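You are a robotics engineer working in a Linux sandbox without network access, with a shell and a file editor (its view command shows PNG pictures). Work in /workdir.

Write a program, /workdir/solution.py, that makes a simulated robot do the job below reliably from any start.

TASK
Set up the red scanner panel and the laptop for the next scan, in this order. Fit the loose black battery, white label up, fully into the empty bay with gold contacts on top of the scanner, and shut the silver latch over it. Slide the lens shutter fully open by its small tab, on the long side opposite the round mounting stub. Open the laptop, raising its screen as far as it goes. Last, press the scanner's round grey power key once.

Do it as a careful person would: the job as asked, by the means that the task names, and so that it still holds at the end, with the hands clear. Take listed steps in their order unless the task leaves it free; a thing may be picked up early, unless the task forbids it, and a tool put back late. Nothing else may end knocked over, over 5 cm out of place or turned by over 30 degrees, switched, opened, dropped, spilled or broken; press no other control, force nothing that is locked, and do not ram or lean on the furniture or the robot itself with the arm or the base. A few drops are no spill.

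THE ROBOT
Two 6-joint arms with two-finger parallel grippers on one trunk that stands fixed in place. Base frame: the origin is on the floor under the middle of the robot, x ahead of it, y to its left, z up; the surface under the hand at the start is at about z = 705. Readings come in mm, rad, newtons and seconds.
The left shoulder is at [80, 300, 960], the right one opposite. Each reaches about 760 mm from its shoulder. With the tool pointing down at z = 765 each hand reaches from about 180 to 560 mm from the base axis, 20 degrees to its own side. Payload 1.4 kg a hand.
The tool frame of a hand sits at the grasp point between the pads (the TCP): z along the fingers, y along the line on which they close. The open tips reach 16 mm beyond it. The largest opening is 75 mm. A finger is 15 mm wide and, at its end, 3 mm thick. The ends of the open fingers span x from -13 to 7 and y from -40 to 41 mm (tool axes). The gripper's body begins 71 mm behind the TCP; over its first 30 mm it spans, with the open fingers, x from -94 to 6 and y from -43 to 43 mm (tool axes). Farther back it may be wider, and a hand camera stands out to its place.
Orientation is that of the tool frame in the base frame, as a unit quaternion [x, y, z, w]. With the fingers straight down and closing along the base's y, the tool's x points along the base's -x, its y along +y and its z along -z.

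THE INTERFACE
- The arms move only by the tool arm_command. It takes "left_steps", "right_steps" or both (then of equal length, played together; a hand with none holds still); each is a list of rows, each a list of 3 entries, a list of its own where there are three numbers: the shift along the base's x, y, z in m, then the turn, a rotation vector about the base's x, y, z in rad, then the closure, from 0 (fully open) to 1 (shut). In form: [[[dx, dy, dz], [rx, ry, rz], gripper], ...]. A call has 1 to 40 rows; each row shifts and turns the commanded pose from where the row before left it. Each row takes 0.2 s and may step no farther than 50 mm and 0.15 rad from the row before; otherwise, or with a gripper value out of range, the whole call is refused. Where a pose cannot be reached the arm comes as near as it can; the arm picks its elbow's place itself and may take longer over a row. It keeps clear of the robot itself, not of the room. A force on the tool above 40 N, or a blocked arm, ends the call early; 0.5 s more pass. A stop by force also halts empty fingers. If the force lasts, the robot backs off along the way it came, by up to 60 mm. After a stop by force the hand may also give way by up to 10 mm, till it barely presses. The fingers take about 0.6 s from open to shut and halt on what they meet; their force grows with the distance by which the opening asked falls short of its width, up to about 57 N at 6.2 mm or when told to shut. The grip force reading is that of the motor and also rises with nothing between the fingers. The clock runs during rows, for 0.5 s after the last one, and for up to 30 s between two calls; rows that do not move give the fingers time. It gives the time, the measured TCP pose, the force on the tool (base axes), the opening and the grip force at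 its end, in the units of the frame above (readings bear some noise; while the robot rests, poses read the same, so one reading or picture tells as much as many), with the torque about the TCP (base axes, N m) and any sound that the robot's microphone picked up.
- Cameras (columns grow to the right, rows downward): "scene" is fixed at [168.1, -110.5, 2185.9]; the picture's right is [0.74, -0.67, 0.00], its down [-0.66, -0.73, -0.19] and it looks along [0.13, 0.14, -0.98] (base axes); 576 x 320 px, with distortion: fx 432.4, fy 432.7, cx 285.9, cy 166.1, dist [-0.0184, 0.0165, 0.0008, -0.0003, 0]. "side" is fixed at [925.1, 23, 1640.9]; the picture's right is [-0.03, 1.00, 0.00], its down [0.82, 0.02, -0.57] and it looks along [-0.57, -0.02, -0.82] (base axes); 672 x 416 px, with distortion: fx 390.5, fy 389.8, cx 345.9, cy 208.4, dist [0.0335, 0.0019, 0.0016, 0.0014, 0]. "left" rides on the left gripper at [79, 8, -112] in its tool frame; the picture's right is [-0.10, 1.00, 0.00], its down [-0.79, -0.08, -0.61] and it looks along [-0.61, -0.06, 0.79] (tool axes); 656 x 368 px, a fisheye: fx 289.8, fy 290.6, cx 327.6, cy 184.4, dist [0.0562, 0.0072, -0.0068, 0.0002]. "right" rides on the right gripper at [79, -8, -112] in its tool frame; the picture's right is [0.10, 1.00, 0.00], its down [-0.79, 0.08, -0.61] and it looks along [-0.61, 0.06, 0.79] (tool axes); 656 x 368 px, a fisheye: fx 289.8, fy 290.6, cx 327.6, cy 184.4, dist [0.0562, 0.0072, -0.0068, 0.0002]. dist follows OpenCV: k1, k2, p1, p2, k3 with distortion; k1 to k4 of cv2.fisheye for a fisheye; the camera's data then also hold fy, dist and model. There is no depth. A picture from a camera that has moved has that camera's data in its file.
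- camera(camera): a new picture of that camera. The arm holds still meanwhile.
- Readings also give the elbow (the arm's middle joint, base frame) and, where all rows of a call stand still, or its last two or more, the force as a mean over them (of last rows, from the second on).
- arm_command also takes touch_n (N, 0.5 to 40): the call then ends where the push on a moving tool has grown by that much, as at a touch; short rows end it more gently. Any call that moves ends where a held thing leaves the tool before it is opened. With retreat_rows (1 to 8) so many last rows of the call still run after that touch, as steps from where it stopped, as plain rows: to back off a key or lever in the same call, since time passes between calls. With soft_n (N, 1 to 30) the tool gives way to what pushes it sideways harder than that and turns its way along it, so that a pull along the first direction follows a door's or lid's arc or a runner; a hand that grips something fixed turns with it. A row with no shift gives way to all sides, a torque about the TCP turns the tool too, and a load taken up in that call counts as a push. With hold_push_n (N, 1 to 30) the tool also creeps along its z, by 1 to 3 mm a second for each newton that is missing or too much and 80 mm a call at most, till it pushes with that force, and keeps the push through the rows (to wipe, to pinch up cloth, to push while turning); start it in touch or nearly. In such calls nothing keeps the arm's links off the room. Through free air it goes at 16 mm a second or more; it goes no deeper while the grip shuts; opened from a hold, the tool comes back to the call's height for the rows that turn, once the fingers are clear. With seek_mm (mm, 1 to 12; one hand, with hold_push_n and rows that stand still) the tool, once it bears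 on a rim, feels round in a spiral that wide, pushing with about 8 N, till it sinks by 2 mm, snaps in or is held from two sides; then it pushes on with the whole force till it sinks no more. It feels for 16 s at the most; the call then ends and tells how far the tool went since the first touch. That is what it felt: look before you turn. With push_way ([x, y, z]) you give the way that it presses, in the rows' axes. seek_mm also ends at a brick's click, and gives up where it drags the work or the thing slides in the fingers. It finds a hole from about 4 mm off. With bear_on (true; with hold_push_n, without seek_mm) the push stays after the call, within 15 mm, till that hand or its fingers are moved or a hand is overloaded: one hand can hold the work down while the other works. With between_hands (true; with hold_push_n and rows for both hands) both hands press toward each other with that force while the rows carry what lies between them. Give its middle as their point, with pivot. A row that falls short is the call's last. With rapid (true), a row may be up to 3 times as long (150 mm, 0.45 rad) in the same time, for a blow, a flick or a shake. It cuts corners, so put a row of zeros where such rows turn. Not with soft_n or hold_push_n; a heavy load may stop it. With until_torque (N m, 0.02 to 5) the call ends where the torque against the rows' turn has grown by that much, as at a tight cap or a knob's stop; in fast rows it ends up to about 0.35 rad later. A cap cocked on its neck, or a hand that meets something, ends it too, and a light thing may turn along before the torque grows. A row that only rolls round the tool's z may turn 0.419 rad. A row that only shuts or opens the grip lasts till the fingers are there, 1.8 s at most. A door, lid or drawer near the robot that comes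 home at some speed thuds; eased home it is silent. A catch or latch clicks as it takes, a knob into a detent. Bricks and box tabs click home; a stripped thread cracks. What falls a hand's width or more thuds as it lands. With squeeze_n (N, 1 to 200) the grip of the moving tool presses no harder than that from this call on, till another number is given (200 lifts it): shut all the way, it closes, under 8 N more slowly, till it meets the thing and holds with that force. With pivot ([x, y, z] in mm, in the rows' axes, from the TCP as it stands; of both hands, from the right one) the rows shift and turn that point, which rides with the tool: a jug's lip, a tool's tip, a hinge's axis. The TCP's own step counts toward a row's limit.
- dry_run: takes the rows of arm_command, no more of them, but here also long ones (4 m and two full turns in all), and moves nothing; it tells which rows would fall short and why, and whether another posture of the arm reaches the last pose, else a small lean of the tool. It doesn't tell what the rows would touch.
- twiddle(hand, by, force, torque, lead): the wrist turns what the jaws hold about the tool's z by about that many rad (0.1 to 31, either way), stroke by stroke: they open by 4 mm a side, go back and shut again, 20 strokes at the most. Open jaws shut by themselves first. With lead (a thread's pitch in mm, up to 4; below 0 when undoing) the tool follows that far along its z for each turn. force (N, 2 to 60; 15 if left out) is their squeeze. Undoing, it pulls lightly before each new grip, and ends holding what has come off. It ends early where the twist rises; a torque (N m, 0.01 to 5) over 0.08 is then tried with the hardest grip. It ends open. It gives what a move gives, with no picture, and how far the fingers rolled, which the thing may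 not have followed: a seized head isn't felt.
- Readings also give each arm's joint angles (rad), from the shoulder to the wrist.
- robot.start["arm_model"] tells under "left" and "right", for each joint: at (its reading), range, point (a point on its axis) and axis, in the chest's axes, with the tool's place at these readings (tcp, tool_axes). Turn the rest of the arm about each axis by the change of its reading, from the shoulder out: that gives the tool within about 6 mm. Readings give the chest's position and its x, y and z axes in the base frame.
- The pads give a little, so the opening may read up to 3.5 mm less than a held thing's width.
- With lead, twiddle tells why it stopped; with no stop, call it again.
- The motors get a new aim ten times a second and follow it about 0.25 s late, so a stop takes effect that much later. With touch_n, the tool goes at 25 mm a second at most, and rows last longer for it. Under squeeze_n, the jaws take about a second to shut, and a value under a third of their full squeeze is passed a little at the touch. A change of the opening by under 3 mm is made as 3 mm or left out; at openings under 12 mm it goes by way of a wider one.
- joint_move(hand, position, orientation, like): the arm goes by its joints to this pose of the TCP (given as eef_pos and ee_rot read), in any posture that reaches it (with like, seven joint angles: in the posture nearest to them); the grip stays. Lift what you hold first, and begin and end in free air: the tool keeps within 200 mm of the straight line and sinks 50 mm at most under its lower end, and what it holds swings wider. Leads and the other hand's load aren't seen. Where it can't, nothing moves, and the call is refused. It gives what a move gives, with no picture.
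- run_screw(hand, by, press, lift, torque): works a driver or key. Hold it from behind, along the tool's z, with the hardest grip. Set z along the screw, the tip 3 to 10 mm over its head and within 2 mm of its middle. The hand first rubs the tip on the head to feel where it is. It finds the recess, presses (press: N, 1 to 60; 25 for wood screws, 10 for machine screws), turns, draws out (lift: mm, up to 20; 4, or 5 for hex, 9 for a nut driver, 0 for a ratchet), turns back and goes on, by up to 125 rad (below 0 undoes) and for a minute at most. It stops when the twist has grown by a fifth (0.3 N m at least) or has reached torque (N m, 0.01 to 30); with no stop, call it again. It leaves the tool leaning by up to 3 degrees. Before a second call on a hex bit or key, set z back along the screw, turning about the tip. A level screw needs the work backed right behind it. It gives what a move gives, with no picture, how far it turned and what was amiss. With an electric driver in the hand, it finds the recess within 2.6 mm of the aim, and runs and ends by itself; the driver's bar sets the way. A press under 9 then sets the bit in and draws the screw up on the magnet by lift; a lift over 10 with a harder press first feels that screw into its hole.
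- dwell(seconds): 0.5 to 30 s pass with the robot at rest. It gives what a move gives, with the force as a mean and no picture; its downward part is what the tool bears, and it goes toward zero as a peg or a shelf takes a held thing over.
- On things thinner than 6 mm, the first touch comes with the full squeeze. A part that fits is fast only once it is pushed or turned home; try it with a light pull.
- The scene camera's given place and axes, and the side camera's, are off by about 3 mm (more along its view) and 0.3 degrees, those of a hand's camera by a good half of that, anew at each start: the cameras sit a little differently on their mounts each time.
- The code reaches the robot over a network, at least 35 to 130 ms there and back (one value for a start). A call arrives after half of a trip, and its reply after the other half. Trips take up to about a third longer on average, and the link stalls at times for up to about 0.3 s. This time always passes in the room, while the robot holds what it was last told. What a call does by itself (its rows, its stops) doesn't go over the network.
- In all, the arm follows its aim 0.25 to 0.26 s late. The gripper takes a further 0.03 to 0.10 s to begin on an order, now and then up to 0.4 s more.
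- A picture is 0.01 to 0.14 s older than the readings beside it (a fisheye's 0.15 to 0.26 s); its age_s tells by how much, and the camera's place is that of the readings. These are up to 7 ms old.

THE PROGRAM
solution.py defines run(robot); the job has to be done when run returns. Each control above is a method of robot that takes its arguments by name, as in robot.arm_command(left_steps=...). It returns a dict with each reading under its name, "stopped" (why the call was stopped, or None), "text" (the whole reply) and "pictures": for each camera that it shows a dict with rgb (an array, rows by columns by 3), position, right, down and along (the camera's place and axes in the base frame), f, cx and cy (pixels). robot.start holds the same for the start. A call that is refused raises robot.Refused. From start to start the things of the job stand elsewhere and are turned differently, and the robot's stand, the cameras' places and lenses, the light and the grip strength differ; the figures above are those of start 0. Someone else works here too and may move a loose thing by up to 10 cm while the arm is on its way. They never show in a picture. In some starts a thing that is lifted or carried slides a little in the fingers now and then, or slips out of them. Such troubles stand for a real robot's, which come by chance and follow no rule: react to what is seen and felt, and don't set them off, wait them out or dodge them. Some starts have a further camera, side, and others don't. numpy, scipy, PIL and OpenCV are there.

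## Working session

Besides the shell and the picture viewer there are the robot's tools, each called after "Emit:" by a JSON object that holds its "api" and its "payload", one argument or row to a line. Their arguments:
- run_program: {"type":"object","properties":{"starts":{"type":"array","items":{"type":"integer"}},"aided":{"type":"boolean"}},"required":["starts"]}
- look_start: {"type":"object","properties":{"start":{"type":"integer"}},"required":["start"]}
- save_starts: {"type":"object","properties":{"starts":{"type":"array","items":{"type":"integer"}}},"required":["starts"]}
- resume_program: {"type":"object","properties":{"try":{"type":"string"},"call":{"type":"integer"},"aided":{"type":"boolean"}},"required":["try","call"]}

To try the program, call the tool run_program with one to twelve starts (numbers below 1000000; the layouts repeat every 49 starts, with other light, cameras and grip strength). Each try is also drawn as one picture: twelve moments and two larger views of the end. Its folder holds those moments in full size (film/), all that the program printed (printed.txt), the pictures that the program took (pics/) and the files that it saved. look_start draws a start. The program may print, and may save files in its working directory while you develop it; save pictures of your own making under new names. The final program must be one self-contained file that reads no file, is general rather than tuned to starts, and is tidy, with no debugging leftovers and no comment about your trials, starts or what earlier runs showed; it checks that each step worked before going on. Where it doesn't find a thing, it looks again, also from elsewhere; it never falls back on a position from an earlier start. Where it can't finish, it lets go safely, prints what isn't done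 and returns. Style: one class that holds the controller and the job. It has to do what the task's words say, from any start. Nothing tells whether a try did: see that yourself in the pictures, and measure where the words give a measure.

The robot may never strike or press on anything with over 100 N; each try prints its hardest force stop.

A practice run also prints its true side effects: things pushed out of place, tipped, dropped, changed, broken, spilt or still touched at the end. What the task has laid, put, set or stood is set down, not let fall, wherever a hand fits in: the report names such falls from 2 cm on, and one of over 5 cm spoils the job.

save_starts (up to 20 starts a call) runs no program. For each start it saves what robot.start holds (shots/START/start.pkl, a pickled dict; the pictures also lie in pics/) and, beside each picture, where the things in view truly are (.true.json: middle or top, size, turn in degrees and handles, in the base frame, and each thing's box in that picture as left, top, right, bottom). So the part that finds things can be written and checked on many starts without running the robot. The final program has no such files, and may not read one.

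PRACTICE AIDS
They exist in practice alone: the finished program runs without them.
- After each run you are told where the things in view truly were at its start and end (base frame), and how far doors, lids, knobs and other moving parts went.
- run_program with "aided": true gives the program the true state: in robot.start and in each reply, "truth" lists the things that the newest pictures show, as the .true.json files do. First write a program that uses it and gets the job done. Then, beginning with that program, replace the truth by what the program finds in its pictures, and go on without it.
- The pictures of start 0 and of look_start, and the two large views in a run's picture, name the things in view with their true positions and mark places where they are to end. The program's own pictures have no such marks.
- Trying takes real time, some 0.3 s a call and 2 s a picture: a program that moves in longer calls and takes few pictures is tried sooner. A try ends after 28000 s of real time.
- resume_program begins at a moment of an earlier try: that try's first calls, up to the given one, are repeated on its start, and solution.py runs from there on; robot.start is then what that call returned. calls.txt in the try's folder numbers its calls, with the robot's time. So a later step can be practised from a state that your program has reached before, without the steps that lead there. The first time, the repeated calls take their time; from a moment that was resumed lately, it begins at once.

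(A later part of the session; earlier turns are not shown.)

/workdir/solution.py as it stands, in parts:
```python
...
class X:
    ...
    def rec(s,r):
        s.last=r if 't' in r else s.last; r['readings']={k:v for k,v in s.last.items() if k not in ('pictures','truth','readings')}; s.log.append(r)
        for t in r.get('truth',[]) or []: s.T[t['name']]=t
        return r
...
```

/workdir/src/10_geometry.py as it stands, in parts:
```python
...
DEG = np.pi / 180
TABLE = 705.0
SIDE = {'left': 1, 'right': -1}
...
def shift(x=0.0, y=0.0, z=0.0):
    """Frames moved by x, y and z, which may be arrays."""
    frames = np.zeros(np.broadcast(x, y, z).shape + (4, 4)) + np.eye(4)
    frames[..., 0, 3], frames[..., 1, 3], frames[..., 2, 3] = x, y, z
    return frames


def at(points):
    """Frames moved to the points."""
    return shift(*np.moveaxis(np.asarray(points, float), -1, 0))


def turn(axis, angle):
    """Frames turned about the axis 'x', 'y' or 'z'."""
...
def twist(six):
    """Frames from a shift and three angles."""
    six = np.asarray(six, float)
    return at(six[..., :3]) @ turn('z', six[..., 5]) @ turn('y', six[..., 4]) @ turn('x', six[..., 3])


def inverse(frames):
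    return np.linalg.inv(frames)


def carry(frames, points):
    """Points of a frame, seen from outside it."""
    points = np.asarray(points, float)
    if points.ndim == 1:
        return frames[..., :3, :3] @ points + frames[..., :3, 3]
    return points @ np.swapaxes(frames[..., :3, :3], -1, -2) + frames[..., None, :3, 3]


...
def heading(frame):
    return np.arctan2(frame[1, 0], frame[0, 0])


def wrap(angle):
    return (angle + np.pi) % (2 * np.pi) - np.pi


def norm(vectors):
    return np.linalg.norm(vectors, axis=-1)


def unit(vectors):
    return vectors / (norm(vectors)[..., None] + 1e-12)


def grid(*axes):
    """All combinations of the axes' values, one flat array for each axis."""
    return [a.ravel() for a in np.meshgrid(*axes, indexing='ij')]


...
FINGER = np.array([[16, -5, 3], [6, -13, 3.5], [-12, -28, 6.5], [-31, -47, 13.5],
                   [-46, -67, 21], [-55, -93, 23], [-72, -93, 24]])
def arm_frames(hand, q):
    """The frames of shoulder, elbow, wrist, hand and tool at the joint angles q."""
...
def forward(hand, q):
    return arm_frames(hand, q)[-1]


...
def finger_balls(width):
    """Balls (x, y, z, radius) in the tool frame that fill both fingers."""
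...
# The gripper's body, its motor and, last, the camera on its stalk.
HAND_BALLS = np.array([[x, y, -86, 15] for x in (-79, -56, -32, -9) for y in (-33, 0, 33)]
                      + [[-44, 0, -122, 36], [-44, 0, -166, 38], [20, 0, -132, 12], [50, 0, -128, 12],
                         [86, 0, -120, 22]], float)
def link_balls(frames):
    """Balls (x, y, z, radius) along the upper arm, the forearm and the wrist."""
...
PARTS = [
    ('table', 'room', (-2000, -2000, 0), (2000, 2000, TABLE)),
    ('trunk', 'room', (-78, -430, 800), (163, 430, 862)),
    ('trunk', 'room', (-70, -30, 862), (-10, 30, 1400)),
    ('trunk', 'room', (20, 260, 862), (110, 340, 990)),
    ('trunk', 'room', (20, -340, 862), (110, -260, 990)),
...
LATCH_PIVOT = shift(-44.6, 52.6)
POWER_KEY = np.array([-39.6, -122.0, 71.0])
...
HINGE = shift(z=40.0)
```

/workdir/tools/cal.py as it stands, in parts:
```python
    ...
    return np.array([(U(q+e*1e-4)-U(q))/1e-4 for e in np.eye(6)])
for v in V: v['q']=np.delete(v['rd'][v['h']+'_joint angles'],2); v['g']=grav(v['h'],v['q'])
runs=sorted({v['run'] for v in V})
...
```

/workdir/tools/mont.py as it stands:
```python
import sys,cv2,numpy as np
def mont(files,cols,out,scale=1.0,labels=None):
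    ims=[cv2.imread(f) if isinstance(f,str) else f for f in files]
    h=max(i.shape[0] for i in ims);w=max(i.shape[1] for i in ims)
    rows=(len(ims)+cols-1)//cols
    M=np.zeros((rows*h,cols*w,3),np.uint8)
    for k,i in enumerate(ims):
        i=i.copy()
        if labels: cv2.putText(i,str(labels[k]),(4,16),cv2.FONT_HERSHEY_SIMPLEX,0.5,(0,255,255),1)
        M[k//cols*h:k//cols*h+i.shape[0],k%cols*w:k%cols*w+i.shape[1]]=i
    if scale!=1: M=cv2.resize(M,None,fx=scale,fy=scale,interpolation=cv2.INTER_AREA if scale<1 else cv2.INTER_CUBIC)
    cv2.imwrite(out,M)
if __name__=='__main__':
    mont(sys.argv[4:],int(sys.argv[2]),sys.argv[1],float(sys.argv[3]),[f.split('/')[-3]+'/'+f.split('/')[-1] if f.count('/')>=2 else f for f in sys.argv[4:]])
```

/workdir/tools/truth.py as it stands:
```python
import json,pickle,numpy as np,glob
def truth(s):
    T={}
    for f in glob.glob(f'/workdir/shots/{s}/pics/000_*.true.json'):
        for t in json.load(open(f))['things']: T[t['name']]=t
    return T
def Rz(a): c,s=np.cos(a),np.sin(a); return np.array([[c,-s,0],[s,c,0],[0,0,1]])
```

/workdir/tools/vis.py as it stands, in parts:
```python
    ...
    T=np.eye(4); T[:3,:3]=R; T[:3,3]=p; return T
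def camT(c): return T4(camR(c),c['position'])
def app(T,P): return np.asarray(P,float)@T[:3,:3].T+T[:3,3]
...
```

View /workdir/v/a.png

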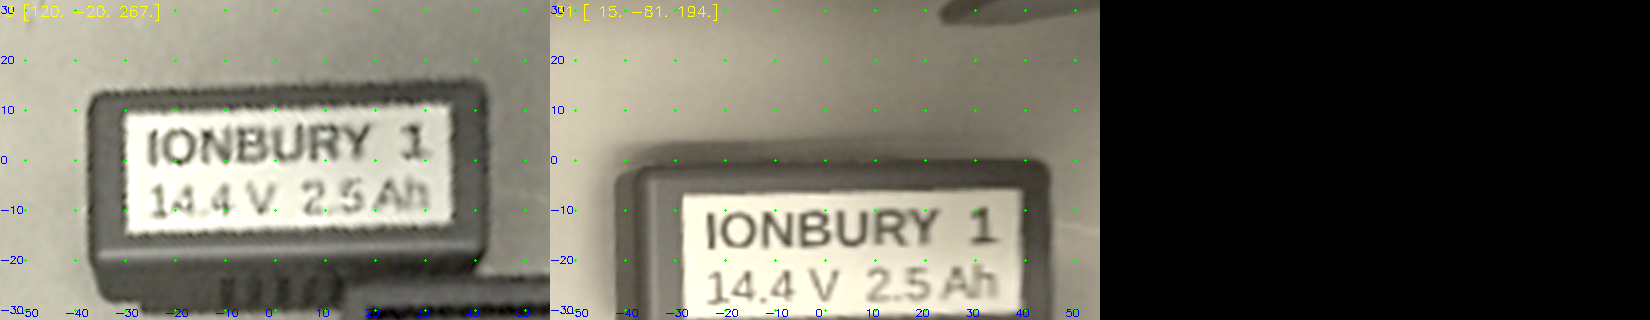

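```bash
cd /workdir; sed -i 's/for y in (-33, 0, 33)\]/for y in (-28, 0, 28)]/' src/10_geometry.py
cat > src/20_vision.py <<'E'


# ------------------------------------------------------------------------ how they look

RED, GREEN, LIGHT, DARK, GOLD, PALE = range(6)
UP, EAST, NORTH = np.eye(3)[[2, 0, 1]]
EDGE = np.dtype([('point', float, 3), ('along', float, 3), ('out', float, 3), ('face', float, 3),
                 ('colour', int), ('from', int), ('frame', 'U8')])


def line(frame, start, end, out, colour, count, face=UP, seen_from=0):
    """Points on an edge of a coloured face; seen_from limits them to a view from outside (1) or inside (-1)."""
    start, end = np.array(start, float), np.array(end, float)
    return [(start + (k + 0.5) / count * (end - start), unit(end - start), out, face, colour, seen_from, frame)
            for k in range(count)]


def ring(frame, centre, radius, colour, count):
    """Points on the rim of a coloured disc."""
    outs = turn('z', np.arange(count) * 2 * np.pi / count)[:, :3, 0]
    return [(centre + radius * out, np.cross(UP, out), out, UP, colour, 0, frame) for out in outs]


def patch(frame, xs, ys, z, colour, counts, face=UP):
    """Points on the rim of a coloured rectangle."""
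    points = []
    for k, sign in enumerate((-1, 1)):
        inset = 0.06 * (xs[1] - xs[0]), 0.06 * (ys[1] - ys[0])
        points += line(frame, (xs[0] + inset[0], ys[k], z), (xs[1] - inset[0], ys[k], z),
                       sign * NORTH, colour, counts[0], face)
        points += line(frame, (xs[k], ys[0] + inset[1], z), (xs[k], ys[1] - inset[1], z),
                       sign * EAST, colour, counts[1], face)
    return points


def outline(frame, low, high, colour, spacing):
    """Points on all edges of a box, each to be seen only where it bounds the box's silhouette."""
    points, corners, axes = [], np.array([low, high], float), np.eye(3)
    for face, out, a, b in zip(*grid(range(3), range(3), (0, 1), (0, 1))):
        if face != out:
            along = 3 - face - out
            ends = corners.copy()
            ends[:, face], ends[:, out] = corners[a, face], corners[b, out]
            ends[:, along] += 0.05 * (high[along] - low[along]) * np.array([1, -1])
            points += line(frame, *ends, (2 * b - 1) * axes[out], colour,
                           int((high[along] - low[along]) / spacing), (2 * a - 1) * axes[face], -1)
    return points


def scanner_edges():
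    points = line('scanner', (-22.1, -150, 69.8), (-22.1, 45, 69.8), -EAST, RED, 20)
    points += line('scanner', (-21.8, 66, 75.8), (-21.8, 147, 75.8), -EAST, RED, 12, seen_from=1)
    points += line('scanner', (-21.8, 66, 70.0), (-21.8, 147, 70.0), -EAST, RED, 12, seen_from=-1)
    points += line('scanner', (117.5, -150, 71.2), (117.5, 150, 71.2), EAST, RED, 28)
    points += line('scanner', (-68, -150, 69), (-68, -35, 69), -EAST, DARK, 8, seen_from=-1)
    points += line('scanner', (-68, 66, 75.5), (-68, 147, 75.5), -EAST, DARK, 8, seen_from=-1)
    for side in (-1, 1):
        points += line('scanner', (-12, 160 * side, 71.2), (110, 160 * side, 71.2), side * NORTH, RED, 14,
                       seen_from=-1)
        for x in (-11.4, 108.5):
            points += ring('scanner', np.array([x, 147.7 * side, 71.5]), 2.3, PALE, 4)
    points += ring('scanner', POWER_KEY, 8.9, LIGHT, 10) + ring('scanner', POWER_KEY + 40 * NORTH, 8.9, GREEN, 10)
    for k in range(-2, 3):
        x = -45.6 + 5.2 * k
        for side in (-1, 1):
            y = 137.5 + 5.2 * side
            points += line('scanner', (x - 1, y, 70.3), (x + 1, y, 70.3), side * NORTH, GOLD, 1)
    for side in (-1, 1):
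        x = -45.6 + 11.8 * side
        points += line('scanner', (x, 133, 70.3), (x, 142, 70.3), side * EAST, GOLD, 3)
    return points


EDGES = {name: np.array(points, EDGE) for name, points in {
    'scanner': scanner_edges(),
    'battery': patch('battery', (-13, 13), (-33.5, 33.5), 30, LIGHT, (6, 12)),
    'laptop': outline('laptop', (-204, -284, 2), (204, 6, 34), DARK, 20)
    + outline('lid', (-204, -270, -3.5), (204, -7, 8.5), DARK, 20),
    'screen': patch('lid', (-190, 190), (-252, -36), -3.5, LIGHT, (20, 12), -UP),
    'latch': outline('latch', (-6, -5.5, 99.5), (54, 5.5, 103.5), LIGHT, 5),
    'shutter': outline('shutter', (123, 7, 22), (140, 15, 52), LIGHT, 4),
}.items()}


def spots(xs, ys, z, value, frame=np.eye(4)):
    """Marks (x, y, z, value) that tell where a thing has much (1) or little (0) of a colour."""
    points = carry(frame, np.column_stack(grid(xs, ys, [z])))
    return np.column_stack([points, np.full(len(points), value)])


def laptop_marks(angle):
    lid, across = HINGE @ turn('x', -angle), np.linspace(-188, 188, 8)
    marks = np.vstack([spots(across, np.linspace(-255, -20, 6), 8, 0, lid), spots(across, [-268], 35, 0),
                       spots([-226, 226], np.linspace(-255, -20, 6), 8, 1, lid),
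                       spots(across, [28], 35, 1), spots(across, [-318, -345], 20, 1),
                       spots([-226, 226], [-275, -300], 35, 1)])
    marks[:, 2] = np.round(marks[:, 2] / 25) * 25
    return {LIGHT: marks}


SCANNER_MARKS = {
    RED: np.vstack([spots([-12, 28, 68, 107], np.linspace(-150, 150, 8), 70, 1),
                    spots([-34, 132], np.linspace(-150, 150, 8), 70, 0),
                    spots([-12, 28, 68, 107], [-178, 178], 70, 0)]),
    LIGHT: np.vstack([spots([-32, -58], [-145, -105, -65, 75, 95, 115], 70, 0),
                      spots([-100, 160], [-145, -105, -65, 75, 110, 145], 70, 1)])}
BATTERY_MARKS = {
    LIGHT: np.vstack([spots([-8, 0, 8], np.linspace(-28, 28, 7), 30, 1),
                      spots([-16.5, 16.5], np.linspace(-30, 30, 7), 30, 0),
                      spots([-14, -7, 0, 7, 14], [-38.5, 38.5], 30, 0)])}


def project(view, points):
    """The pixels of points given in the camera's frame."""
    x, y, z = np.moveaxis(points, -1, 0)
    k = view['dist']
    if view['model'] == 'fisheye':
        radius = np.hypot(x, y) + 1e-9
        angle = np.arctan2(radius, z)
        square = np.minimum(angle ** 2, 2.5)
        scale = angle * (1 + square * (k[0] + square * (k[1] + square * (k[2] + square * k[3])))) / radius
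        u, v = x * scale, y * scale
    else:
        a, b = x / np.maximum(z, 1), y / np.maximum(z, 1)
        square = np.minimum(a * a + b * b, 2)
        scale = 1 + square * (k[0] + square * (k[1] + square * k[4]))
        u = a * scale + 2 * k[2] * a * b + k[3] * (square + 2 * a * a)
        v = b * scale + k[2] * (square + 2 * b * b) + 2 * k[3] * a * b
    return np.stack([view['f'] * u + view['cx'], view['fy'] * v + view['cy']], -1)


def sample(image, pixels):
    """An image's values at the pixels, 0 outside it."""
    flat = np.clip(pixels.reshape(-1, 2), -1e4, 1e4).astype(np.float32)
    padded = np.vstack([flat, np.zeros((1024 - len(flat) % 1024, 2), np.float32)]).reshape(-1, 1024, 2)
    return cv2.remap(image, padded, None, cv2.INTER_LINEAR).ravel()[:len(flat)].reshape(pixels.shape[:-1])


def colour_planes(rgb):
    """The planes RED to PALE of a picture, freed of its exposure and colour cast."""
    image = cv2.GaussianBlur(rgb.astype(np.float32), (0, 0), 0.7)
    light = image.mean(2)
    bright = image[light >= np.percentile(light, 60)]
    cast = np.median(bright / bright.mean(1, keepdims=True), 0)
    red, green, blue = np.moveaxis(image / np.clip(cast, 0.8, 1.2) / np.percentile(light, 90), -1, 0)
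    light = (red + green + blue) / 3
    return [np.float32(plane) for plane in (red - green, green - red, light, -light, red - blue, green - red)]


def find_edges(view, colours, pixels, normals, reach):
    """How far along its normal the best fall of each colour lies, and its contrast (0 if there is none)."""
    steps = np.arange(-np.ceil(reach.max()) - 1.5, np.ceil(reach.max()) + 1.6, 0.5)
    middle = pixels[:, None] + normals[:, None] * steps[:, None]
    lanes = middle[:, :, None] + (normals[:, ::-1] * [1, -1])[:, None, None] * np.array([-1, 0, 1])[:, None]
    profile = np.zeros(middle.shape[:2], np.float32)
    for colour in set(colours):
        profile[colours == colour] = sample(view['planes'][colour], lanes[colours == colour]).mean(2)
    light, free = sample(view['planes'][LIGHT], middle), sample(view['free'], middle) > 0.5
    fall, steps = profile[:, :-4] - profile[:, 4:], steps[2:-2]
    contrast = fall / (light[:, :-4] + light[:, 4:] + 0.2)
    peak = (fall[:, 1:-1] >= fall[:, :-2]) & (fall[:, 1:-1] > fall[:, 2:]) & free[:, 3:-3]
    nearness = 1 - 0.6 * (steps[1:-1] / reach[:, None]) ** 2
    worth = peak * np.sqrt(np.maximum(fall * contrast, 0))[:, 1:-1] * (fall[:, 1:-1] > 0) * nearness * (nearness > 0.39)
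    rows, best = np.arange(len(pixels)), worth.argmax(1) + 1
    before, top, after = (fall[rows, best + k] for k in (-1, 0, 1))
    offset = steps[best] + 0.25 * (before - after) / np.minimum(before - 2 * top + after, -1e-6)
    found = worth.max(1) > 0
    return offset * found, contrast[rows, best] * found


def box_crossed(origin, points, low, high):
    """Whether the straight way from origin to each point goes right through the box."""
    way = points - origin
    way = np.where(np.abs(way) < 1e-9, 1e-9, way)
    a, b = (np.add(low, 1.5) - origin) / way, (np.subtract(high, 1.5) - origin) / way
    enter, leave = np.minimum(a, b).max(-1), np.maximum(a, b).min(-1)
    return (enter < leave) & (enter > 0) & (leave < 1)


# What the filter holds, and how uncertain each value is at first.
UNKNOWNS = {'scanner': [0] * 6, 'laptop': [0] * 6, 'battery': [0] * 6, 'latch': [0], 'shutter': [0], 'lid': [0],
            'scene mount': [3, 3, 5] + [0.005] * 3, 'side mount': [3, 3, 5] + [0.005] * 3}
PLAY = np.array([0.003, 0.003, 0.004, 0.008, 0.008, 0.008])
for _hand in SIDE:
    UNKNOWNS.update({_hand: [0.035] * 6, _hand + ' play': list(PLAY), _hand + ' mount': [1.5] * 3 + [0.003] * 3})
_ENDS = np.cumsum([len(spread) for spread in UNKNOWNS.values()])
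SLOT = {name: slice(end - len(UNKNOWNS[name]), end) for name, end in zip(UNKNOWNS, _ENDS)}
E
cat > src/30_filter.py <<'E'


class ScanSetup:
    """The controller of both arms and the job that it does."""

    def __init__(self, robot):
        self.robot = robot
        self.readings = robot.start
        self.fixed_cameras = [name for name in ('scene', 'side') if name in robot.start['pictures']]
        self.state = np.zeros(_ENDS[-1])
        self.spread = np.diag(np.concatenate(list(UNKNOWNS.values())) ** 2)
        self.state[SLOT['lid']] = 30 * DEG
        self.anchor = {}
        self.holder = 'room'
        self.lens = {}
        self.aim = {hand: self.read_joints(hand) for hand in SIDE}
        self.lead = {hand: np.zeros(6) for hand in SIDE}
        self.closure = {hand: 0.0 for hand in SIDE}
        self.last_seen = dict(self.aim)
        self.random = np.random.default_rng(0)

    # ------------------------------------------------------------------ what is known

    def read_joints(self, hand):
        return np.delete(np.array(self.readings[hand + '_joint angles'], float), 2)

    def arm_error(self, hand, state=None):
        state = self.state if state is None else state
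        return state[..., SLOT[hand]] + state[..., SLOT[hand + ' play']]

    def joints(self, hand):
        """The joint angles as they truly are."""
        return self.read_joints(hand) + self.arm_error(hand)

    def tool(self, hand):
        return forward(hand, self.joints(hand))

    def width(self, hand):
        return self.readings[hand + '_width']

    def value(self, name):
        return self.state[SLOT[name]][0]

    def frames(self, state=None):
        """The frames of the hands and of all things found so far."""
        state = self.state if state is None else state
        frames = {hand: forward(hand, self.read_joints(hand) + self.arm_error(hand, state)) for hand in SIDE}
        frames['room'] = np.eye(4)
        for name in ('scanner', 'laptop', 'battery'):
            if name in self.anchor:
                parent = frames[self.holder if name == 'battery' else 'room']
                frames[name] = parent @ self.anchor[name] @ twist(state[..., SLOT[name]])
        latch, shutter, lid = (state[..., SLOT[name].start] for name in ('latch', 'shutter', 'lid'))
        if 'scanner' in frames:
            frames['latch'] = frames['scanner'] @ LATCH_PIVOT @ turn('z', latch)
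            frames['shutter'] = frames['scanner'] @ shift(y=shutter)
        if 'laptop' in frames:
            frames['lid'] = frames['laptop'] @ HINGE @ turn('x', -lid)
        return frames

    def frame(self, name):
        return self.frames()[name]

    def assume(self, name, value, spread):
        """Sets a part of the state anew, with the given uncertainty."""
        slot = SLOT[name]
        self.state[slot] = value
        self.spread[slot, :] = self.spread[:, slot] = 0
        self.spread[slot, slot] = np.diag(np.atleast_1d(spread) ** 2.0)

    def place(self, name, pose, spread, holder='room'):
        """Takes a thing to be at the pose; the battery may ride on a hand or on the scanner."""
        if name == 'battery':
            self.holder = holder
        self.anchor[name] = inverse(self.frame(holder)) @ pose
        self.assume(name, 0, spread)

    def doubt(self, name, spread):
        """Makes a part of the state less certain."""
        self.spread[SLOT[name], SLOT[name]] += np.diag(np.atleast_1d(spread) ** 2.0)

    # ------------------------------------------------------------------------- seeing

    def look(self, camera):
        """Takes a picture and prepares it: its colour planes and where the robot does not hide it."""
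        view = dict(self.robot.camera(camera=camera)['pictures'][camera], name=camera)
        given = at(view['position'])
        given[:3, :3] = Rotation.from_matrix(np.array([view['right'], view['down'], view['along']]).T).as_matrix()
        if camera not in self.lens:
            self.lens[camera] = inverse(forward(camera, self.read_joints(camera))) @ given if camera in SIDE else given
        for hand in SIDE:
            slot, moved = SLOT[hand + ' play'], np.abs(self.read_joints(hand) - self.last_seen[hand]).sum()
            kept = np.exp(-moved / 0.8)
            self.state[slot] *= kept
            self.spread[slot, :] *= kept
            self.spread[:, slot] *= kept
            self.doubt(hand + ' play', PLAY * np.sqrt(1 - kept ** 2))
            self.last_seen[hand] = self.read_joints(hand)
        view['planes'] = colour_planes(view['rgb'])
        view['free'] = self.free_pixels(view)
        return view

    def camera_frame(self, view, state=None, frames=None):
        state = self.state if state is None else state
        parent = (frames or self.frames(state))[view['name'] if view['name'] in SIDE else 'room']
        return parent @ self.lens[view['name']] @ twist(state[..., SLOT[view['name'] + ' mount']])

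    def free_pixels(self, view):
        """1 where the picture is not covered by the robot's arms or by the lens's dark corners."""
        hidden = np.zeros(view['rgb'].shape[:2], np.uint8)
        to_camera = inverse(self.camera_frame(view))
        for hand in SIDE:
            frames = arm_frames(hand, self.joints(hand))
            if hand == view['name']:
                half = self.width(hand) / 2
                blocks = [[[x, side * (half + y), z] for z, back, thick in pair for x in (7, back) for y in (0, thick)]
                          for pair in zip(FINGER, FINGER[1:]) for side in (1, -1)]
                blocks += [np.column_stack(grid((7, -60), (y, y + 8), (-63, -110))) for y in range(-48, 48, 8)]
                for block in blocks:
                    corners = project(view, carry(to_camera @ frames[-1], block))
                    cv2.fillConvexPoly(hidden, cv2.convexHull(np.int32(np.round(corners))), 1)
            else:
                balls = np.vstack([finger_balls(self.width(hand)), HAND_BALLS])
                balls[:, :3] = carry(frames[-1], balls[:, :3])
                balls = np.vstack([balls, link_balls(frames)])
                centres = carry(to_camera, balls[:, :3])
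                for pixel, centre, radius in zip(project(view, centres), centres, balls[:, 3] + 10):
                    if centre[2] > radius:
                        cv2.circle(hidden, np.int32(np.round(pixel)).tolist(),
                                   int(view['f'] * radius / norm(centre)), 1, -1)
        rows, columns = np.indices(hidden.shape)
        if view['model'] == 'fisheye':
            hidden[np.hypot(columns - view['cx'], rows - view['cy']) > 1.125 * view['f']] = 1
        hidden[[0, -1]] = hidden[:, [0, -1]] = 1
        size = 11 if view['name'] in SIDE else 5
        return np.float32(1 - cv2.dilate(hidden, np.ones((size, size), np.uint8)))

    def in_sight(self, eye, points, frames, ignore=()):
        """Whether no known thing stands between the eye and each point."""
        clear = np.ones(np.broadcast(eye, points).shape[:-1], bool)
        for part, name, low, high in PARTS:
            if name in frames and name not in ignore:
                inside = inverse(frames[name])
                clear &= ~box_crossed(carry(inside, eye), carry(inside, points), low, high)
        return clear

    def edge_pixels(self, view, edges, state, offset=0):
        frames = self.frames(state)
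        to_camera = inverse(self.camera_frame(view, state, frames))
        points, local = edges['point'] + offset, np.zeros(state.shape[:-1] + (len(edges), 3))
        for name in set(edges['frame']):
            mine = edges['frame'] == name
            local[..., mine, :] = carry(to_camera @ frames[name], points[mine])
        return project(view, local)

    def visible_edges(self, view, edges, state):
        """Those of the edges that the picture should show, their pixels, normals and pixels per mm."""
        frames = self.frames(state)
        eye = self.camera_frame(view, state, frames)[:3, 3]
        points, towards = np.zeros((2, len(edges), 3))
        for name in set(edges['frame']):
            mine = edges['frame'] == name
            points[mine] = carry(frames[name], edges['point'][mine])
            towards[mine] = carry(inverse(frames[name]), eye) - edges['point'][mine]
        pixels = self.edge_pixels(view, edges, state)
        along = unit(self.edge_pixels(view, edges, state, 0.3 * edges['along']) - pixels)
        normals = along[:, ::-1] * [1, -1]
        outward = ((self.edge_pixels(view, edges, state, 0.3 * edges['out']) - pixels) * normals).sum(1)
        seen = (((unit(towards) * edges['face']).sum(1) > 0.06) & (sample(view['free'], pixels) > 0.9)
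                & ((towards * edges['out']).sum(1) * edges['from'] >= 0) & self.in_sight(eye, points, frames))
        return edges[seen], pixels[seen], (normals * np.sign(outward)[:, None])[seen], view['f'] / norm(towards[seen])

    def match(self, view, *names):
        """Fits the state to the named edges in a picture: (share of them found, their number, state, spread)."""
        model = np.concatenate([EDGES[name] for name in names])
        values, axes = np.linalg.eigh(self.spread)
        root = (axes * np.sqrt(np.maximum(values, 0)))[:, values > 1e-14]
        step, size = np.zeros(root.shape[1]), root.shape[1]
        for widest in (40, 24, 12, 6, 3.5, 2.5, 2.5):
            state = self.state + root @ step
            edges, pixels, normals, scale = self.visible_edges(view, model, state)
            if len(edges) < 8:
                return 0.0, 0, self.state, self.spread
            moved = self.edge_pixels(view, edges, state + 1e-3 * root.T)
            slope = ((moved - pixels) * normals).sum(2).T / 1e-3
            reach = np.minimum(widest, 3 * norm(slope) + 2.5)
            offset, contrast = find_edges(view, edges['colour'], pixels, normals, reach)
            found, wanted, miss = contrast > 0.035, offset + slope @ step, offset
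            for _ in range(6):
                weight = found / (0.8 + 0.6 * scale) ** 2 / (1 + (miss / np.maximum(reach / 4, 0.8)) ** 2)
                stiffness = np.eye(size) + slope.T @ (slope * weight[:, None])
                step = np.linalg.solve(stiffness, slope.T @ (weight * wanted))
                miss = wanted - slope @ step
        good = found & (np.abs(miss) < 1.2 + 0.3 * scale)
        share = good.mean() if step @ step < 60 else 0.0
        return share, int(good.sum()), self.state + root @ step, root @ np.linalg.solve(stiffness, root.T)

    def correct(self, view, *names, share=0.6, least=14):
        """Corrects the state by the named edges if the picture shows them about where they are expected."""
        found, count, state, spread = self.match(view, *names)
        if found < share or count < least:
            return False
        self.state, self.spread = state, spread
        return True

    def search(self, view, marks, centre, radius, step, yaws, floor=TABLE, count=4):
        """The poses within radius of centre at which a thing's marks agree best with the picture, with their scores."""
        pad = int(max(norm(m[:, :2]).max() for m in marks.values()) / step) + 2
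        size = 2 * int(radius / step) + 1
        axis = (np.arange(size + 2 * pad) - size // 2 - pad) * step
        xs, ys = np.meshgrid(centre[0] + axis, centre[1] + axis, indexing='ij')
        camera, frames = self.camera_frame(view), self.frames()
        fixed = {name: frames[name] for name in ('room',)}
        score = np.zeros((len(yaws), size, size), np.float32)
        for colour, points in marks.items():
            layers = {}
            for z in set(points[:, 2]):
                world = np.stack([xs, ys, np.full_like(xs, floor + z)], -1).reshape(-1, 3)
                pixels = project(view, carry(inverse(camera), world))
                free = (sample(view['free'], pixels) > 0.9) & self.in_sight(camera[:3, 3], world, fixed)
                seen = sample(view['planes'][colour], pixels) * free
                layers[z] = np.float32(np.stack([free, seen, seen ** 2]).reshape((3,) + xs.shape))
            for k, yaw in enumerate(yaws):
                sums = np.zeros((2, 3, size, size), np.float32)
                cells = np.int32(np.round(carry(turn('z', yaw), points[:, :3])[:, :2] / step)) + pad
                for (i, j), (z, much) in zip(cells, points[:, 2:]):
                    sums[int(much)] += layers[z][:, i:i + size, j:j + size]
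                total = sums.sum(0)
                number = total[0] + 1e-3
                means = sums[:, 1] / (sums[:, 0] + 1e-3)
                variance = np.maximum(total[2] / number - (total[1] / number) ** 2, 0)
                agreement = (means[1] - means[0]) * np.sqrt(sums[0, 0] * sums[1, 0] / (variance + 0.04 ** 2)) / number
                score[k] += agreement * np.minimum(number / (0.7 * len(points)), 1) / len(marks)
        best = []
        for _ in range(count):
            k, i, j = np.unravel_index(score.argmax(), score.shape)
            best.append((float(score[k, i, j]), shift(xs[i + pad, 0], ys[0, j + pad], floor) @ turn('z', yaws[k])))
            near = 6
            score[np.abs(wrap(yaws - yaws[k])) < 35 * DEG, max(i - near, 0):i + near, max(j - near, 0):j + near] = -1
        return best
E
cat > tools/build.sh <<'E'
#!/bin/bash
# build.sh [experiment]: concatenates src/*.py (and an experiment) into solution.py
cd /workdir; cat src/*.py $1 > solution.py; cat src/*.py > tools/sol.py
E
chmod +x tools/build.sh; tools/build.sh
cat > tools/off.py <<'E'
import sys,pickle,time; sys.path.insert(0,'/workdir/tools')
from sol import *
import sol
from truth import truth
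from mont import mont
class Fake:
    def __init__(s,start): s.start=start; s.pics=dict(start['pictures'])
    def camera(s,camera): return {'pictures':{camera:s.pics[camera]}}
def shot(s): return ScanSetup(Fake(pickle.load(open(f'/workdir/shots/{s}/start.pkl','rb'))))
def true_frames(T):
    if not isinstance(T,dict): T=truth(T)
    P=lambda t:shift(*t['centre'][:2],TABLE)@turn('z',t['yaw']*DEG)
    return dict(scanner=P(T['red scanner panel']),battery=P(T['battery pack']),laptop=P(T['laptop'])@shift(30.3,137.65))
def diff(A,B): D=inverse(B)@A; return np.round([*D[:3,3],heading(D)/DEG],1)
def draw(j,view,names,k=1,g=0.6,crop=None):
    im=cv2.resize((255*(view['rgb'][...,::-1]/255.)**g*(0.75+0.25*view['free'][...,None])).astype(np.uint8),None,fx=k,fy=k,interpolation=cv2.INTER_CUBIC)
    for n in names:
        e,px,nn,sc=j.visible_edges(view,EDGES[n],j.state)
        if not len(e): continue
        off,c=find_edges(view,e['colour'],px,nn,np.full(len(e),2.5))
        for p,o,cc in zip(px,off,c): cv2.circle(im,np.int32(np.round(((p+.5)*k-.5)*8)).tolist(),9,(0,255,0) if cc>0.035 and abs(o)<1.5 else (255,80,0),-1,cv2.LINE_AA,3)
    return im
E
cat > /tmp/a.py <<'E'
from off import *
for s in range(0,60):
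    j=shot(s); v=j.look('scene'); F=true_frames(s); o='%2d'%s; t=time.process_time()
    for name,marks,step,yaws,sp in (('scanner',SCANNER_MARKS,10,np.arange(0,360,6),[8,8,1,0,0,.06]),('laptop',laptop_marks(30*DEG),12,np.arange(0,360,6),[12,12,1,0,0,.06]),('battery',BATTERY_MARKS,3.5,np.arange(0,180,10),[3,3,1,0,0,.1])):
        c=j.search(v,marks,(500,0) if name!='battery' else (400,0),700 if name!='battery' else 500,step,yaws*DEG,count=3); res=[]
        for sc,P in c:
            j.place(name,P,sp); m=j.match(v,name); res.append((sc,m[0],m[1],diff(j.frames(m[2])[name],F[name])))
        r=res[0]; o+=' | %.2f/%.2f %.2f/%.2f %3d %s'%(r[0],res[1][0],r[1],res[1][1],r[2],r[3][[0,1,3]])
        j.place(name,c[0][1],sp); j.correct(v,name)
    print(o,'%.1f'%(time.process_time()-t),flush=True)
E
cd tools; python3 - < /tmp/a.py > /tmp/o.txt 2>&1; head -40 /tmp/o.txt | cut -c1-170
```

```text
 0 | 0.91/0.74 0.89/0.48 126 [-4.6  1.1  0.3] | 0.88/0.77 0.76/0.73  74 [-10.5  11.3   0.1] | 0.96/0.70 1.00/0.44  36 [  -6.6    5.3 -179.9] 1.6
 1 | 0.87/0.72 0.86/0.62 116 [ 1.4 -3.2  0.4] | 0.83/0.72 0.76/0.55  71 [ 1.3 19.8 -0.5] | 0.96/0.77 1.00/0.50  36 [1.000e-01 1.280e+01 1.797e+02] 2.0
 2 | 0.87/0.66 0.86/0.59 122 [11.7 -4.5  0.7] | 0.82/0.75 0.78/0.61  67 [-16.1  13.9   0.2] | 0.96/0.71 1.00/0.79  36 [ -12.6    5.8 -179.7] 1.7
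 3 | 0.81/0.75 0.65/0.81  82 [  96.1    5.  -179.4] | 0.87/0.76 0.81/0.36  96 [ 2.4 14.  -0.2] | 0.91/0.65 1.00/0.67  36 [  1.4   5.8 179.6] 1.9
 4 | 0.82/0.51 0.90/0.14 140 [-7.2  1.5  0.1] | 0.86/0.81 0.94/0.15 101 [-1.4 20.2 -0.1] | 0.96/0.79 1.00/0.83  36 [ -1.6  13.7 179.8] 1.9
 5 | 0.73/0.71 0.77/0.59 109 [ 4.1 -5.3  0.8] | 0.88/0.78 0.99/0.52  74 [ 5.8 12.9 -0.6] | 0.95/0.79 1.00/0.83  36 [   7.2   10.2 -179.9] 1.7
 6 | 0.88/0.79 0.80/0.61 105 [ 6.6  1.8 -0.1] | 0.83/0.76 0.79/0.20  57 [-3.  14.4 -0.4] | 0.94/0.74 1.00/0.36  36 [ -3.5   9.6 179.7] 1.8
 7 | 0.89/0.62 0.93/0.51 105 [ 3.5 -1.4 -0.9] | 0.90/0.80 0.98/0.53 120 [ 0.8 16.7 -0.6] | 0.94/0.82 1.00/0.73  36 [  0.3  13.2 179.8] 1.8
 8 | 0.95/0.72 0.83/0.59 116 [3.1 3.3 0.2] | 0.82/0.75 0.92/0.19  47 [ 0.6  5.1 -1.1] | 0.88/0.76 1.00/0.75  36 [ 0.9  6.2 -0.4] 1.9
 9 | 0.90/0.63 0.86/0.59 115 [10.3 -9.5  0.3] | 0.82/0.69 0.83/0.00  76 [-16.   -1.4   0.4] | 0.96/0.74 1.00/0.67  36 [ -13.1   -5.4 -179.7] 1.8
10 | 0.94/0.73 0.89/0.63 139 [ 5.3 -6.7 -0.1] | 0.91/0.82 0.97/0.53  70 [ 5.7 14.  -0.4] | 0.95/0.84 1.00/0.72  36 [  7.4  12.8 179.2] 1.7
11 | 0.89/0.66 0.90/0.58 120 [-4.4  5.4 -0.3] | 0.87/0.77 0.80/0.62  78 [-7.4 -0.5 -0.4] | 0.95/0.78 1.00/0.81  36 [-10.5  -1.  179.8] 2.0
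12 | 0.87/0.74 0.87/0.55 123 [1.8 3.2 0.2] | 0.87/0.76 0.97/0.60 100 [-4.9 12.6 -0.3] | 0.94/0.68 1.00/0.65  36 [ -5.4   5.7 179.8] 1.9
13 | 0.89/0.71 0.92/0.65 137 [10.3  3.7 -0.1] | 0.86/0.74 0.78/0.59  91 [-8.5  5.6 -0.5] | 0.97/0.69 1.00/0.72  36 [ -9.6   1.5 179.8] 2.1
14 | 0.86/0.61 0.94/0.59 117 [ 1.3 -9.2  0.3] | 0.80/0.75 0.82/0.55  99 [-14.2   3.2  -0.2] | 0.91/0.62 1.00/0.71  36 [ -13.3   -2.6 -179.6] 1.9
15 | 0.85/0.57 0.87/0.54 110 [-4.  -1.2  0.1] | 0.85/0.74 0.75/0.48  67 [-0.4  6.8 -0.4] | 0.98/0.75 1.00/0.79  36 [ -2.5   1.8 179.8] 2.1
16 | 0.91/0.79 0.79/0.56 123 [ 5.2  0.5 -0.4] | 0.84/0.75 0.74/0.54  70 [-4.7 13.  -0.3] | 0.97/0.73 1.00/0.53  36 [ -6.1   5.8 179.8] 1.8
17 | 0.91/0.76 0.81/0.60 119 [ 1.8 -6.8  0. ] | 0.86/0.77 0.81/0.47  72 [ 0.4 21.8 -0.4] | 0.96/0.83 1.00/1.00  36 [-2.2 14.  -0.4] 1.7
18 | 0.94/0.74 0.79/0.57 123 [1.3 2.3 0. ] | 0.89/0.78 0.77/0.51  79 [-8.6  9.3  0.3] | 0.95/0.81 1.00/1.00  36 [-4.1  2.7  0. ] 1.6
19 | 0.91/0.77 0.88/0.65 137 [ 3.6 -6.4  0.2] | 0.84/0.75 0.76/0.58  58 [ 4.2 17.6 -0.4] | 0.91/0.80 1.00/0.61  36 [   1.7   12.  -178.9] 1.8
20 | 0.88/0.76 0.88/0.63 124 [ 3.3 -2.4 -0.3] | 0.82/0.68 0.76/0.56  73 [-4.9 12.   0. ] | 0.95/0.67 1.00/0.77  36 [ -3.4   5.3 179.7] 1.7
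21 | 0.93/0.70 0.88/0.57 125 [-0.2  0.9 -0.6] | 0.88/0.76 0.82/0.65 102 [-3.4 13.4 -0.2] | 0.95/0.69 1.00/0.69  36 [ -3.1   8.9 179.8] 1.7
22 | 0.77/0.68 0.91/0.72 142 [0.3 0.9 0.2] | 0.88/0.79 0.80/0.37  94 [-3.9  1.9 -0.1] | 0.94/0.68 1.00/0.71  36 [ -1.5  -1.1 180. ] 1.7
23 | 0.89/0.72 0.94/0.48 132 [4.7 8.  0.2] | 0.87/0.80 0.98/0.41 124 [-5.6 20.8 -0.3] | 0.96/0.74 1.00/0.47  36 [  -3.6   15.4 -179.5] 1.7
24 | 0.94/0.67 0.77/0.54 109 [2.1 2.4 0.5] | 0.79/0.76 0.83/0.34  39 [0.6 0.  0.2] | 0.90/0.68 1.00/0.69  36 [  -0.8   -0.4 -179. ] 1.8
25 | 0.91/0.79 0.89/0.64 139 [4.  3.3 0.3] | 0.85/0.72 0.79/0.33  59 [-2.3  9.7 -0.7] | 0.94/0.77 1.00/0.56  36 [ -5.9   5.7 179.8] 1.9
26 | 0.92/0.72 0.91/0.74 139 [1.5 0.4 0.5] | 0.85/0.79 0.87/0.37  93 [-6.8  0.5  0.2] | 0.94/0.79 1.00/0.61  36 [ -5.7  -2.  179.3] 1.8
27 | 0.94/0.65 0.90/0.41 129 [-5.   3.6 -0.7] | 0.87/0.77 0.76/0.32  68 [-2.4 14.  -0.6] | 0.96/0.83 1.00/1.00  36 [-4.6  7.1 -0.3] 1.7
28 | 0.87/0.65 0.81/0.66  76 [ 7.8  2.9 -0.6] | 0.94/0.81 1.00/0.43  65 [-5.9 16.  -0. ] | 0.94/0.78 1.00/0.72  36 [ -4.   12.9 179.5] 1.8
29 | 0.92/0.75 0.88/0.53 125 [-2.6  6.1  0.1] | 0.83/0.77 0.91/0.45  68 [-0.4  5.2 -0.5] | 0.94/0.82 1.00/0.74  36 [-1.1  2.6 -0.3] 1.7
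30 | 0.82/0.55 0.94/0.69 139 [ 9.4 -6.5 -0.4] | 0.81/0.76 0.91/0.25  70 [-9.7 -4.9  0.1] | 0.92/0.70 1.00/0.52  36 [ -8.4  -7.4 178.7] 1.8
31 | 0.78/0.62 0.83/0.57 118 [-4.7  2.9  0.3] | 0.86/0.77 0.79/0.41  91 [-0.1 16.7 -0.1] | 0.96/0.78 1.00/0.61  36 [  0.7  12.3 180. ] 1.9
32 | 0.90/0.73 0.88/0.61 112 [2.7 8.  0.4] | 0.88/0.75 0.79/0.45  87 [ 5.8  7.4 -0.3] | 0.76/0.65 0.60/0.67  18 [345.1  62.6  75.2] 1.9
33 | 0.92/0.74 0.90/0.60 140 [4.3 4.8 0. ] | 0.85/0.74 0.79/0.65  84 [-6.9  5.1  0.1] | 0.89/0.72 1.00/0.61  36 [  -6.2   -0.3 -179.5] 2.0
34 | 0.91/0.62 0.89/0.54 127 [ 2.3  3.7 -0.2] | 0.90/0.75 0.96/0.33  45 [ 0.6  5.1 -0.4] | 0.96/0.83 1.00/1.00  36 [ 0.9 -3.8  0. ] 1.8
35 | 0.87/0.62 0.89/0.41 139 [-1.7  1.5 -0. ] | 0.86/0.76 0.79/0.40  92 [-8.   7.5  0.3] | 0.92/0.69 1.00/0.68  36 [  -3.3    2.  -179.2] 2.0
36 | 0.90/0.84 0.62/0.93  71 [105.9  -5.4 179.8] | 0.81/0.69 0.85/0.20  62 [-2.  17.3 -1. ] | 0.90/0.72 1.00/1.00  36 [-6.2 13.7  0. ] 1.9
37 | 0.84/0.69 0.88/0.60 125 [-1.6 -3.4 -0.2] | 0.85/0.72 0.82/0.45  90 [ 2.5 20.  -0.7] | 0.86/0.77 1.00/0.69  18 [  0.5  13.3 179.6] 1.7
38 | 0.88/0.61 0.89/0.57 139 [-2.8  2.8 -0.2] | 0.86/0.79 0.82/0.47 101 [-4.3  8.9 -0.3] | 0.95/0.68 1.00/0.50  36 [ -5.8   4.9 179.9] 1.9
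39 | 0.96/0.84 0.77/0.61 108 [11.5  7.7 -0.1] | 0.83/0.72 0.87/0.60  62 [-10.6  -3.7  -0.2] | 0.92/0.65 1.00/0.69  26 [ -8.8  -2.8 179.4] 2.0
```

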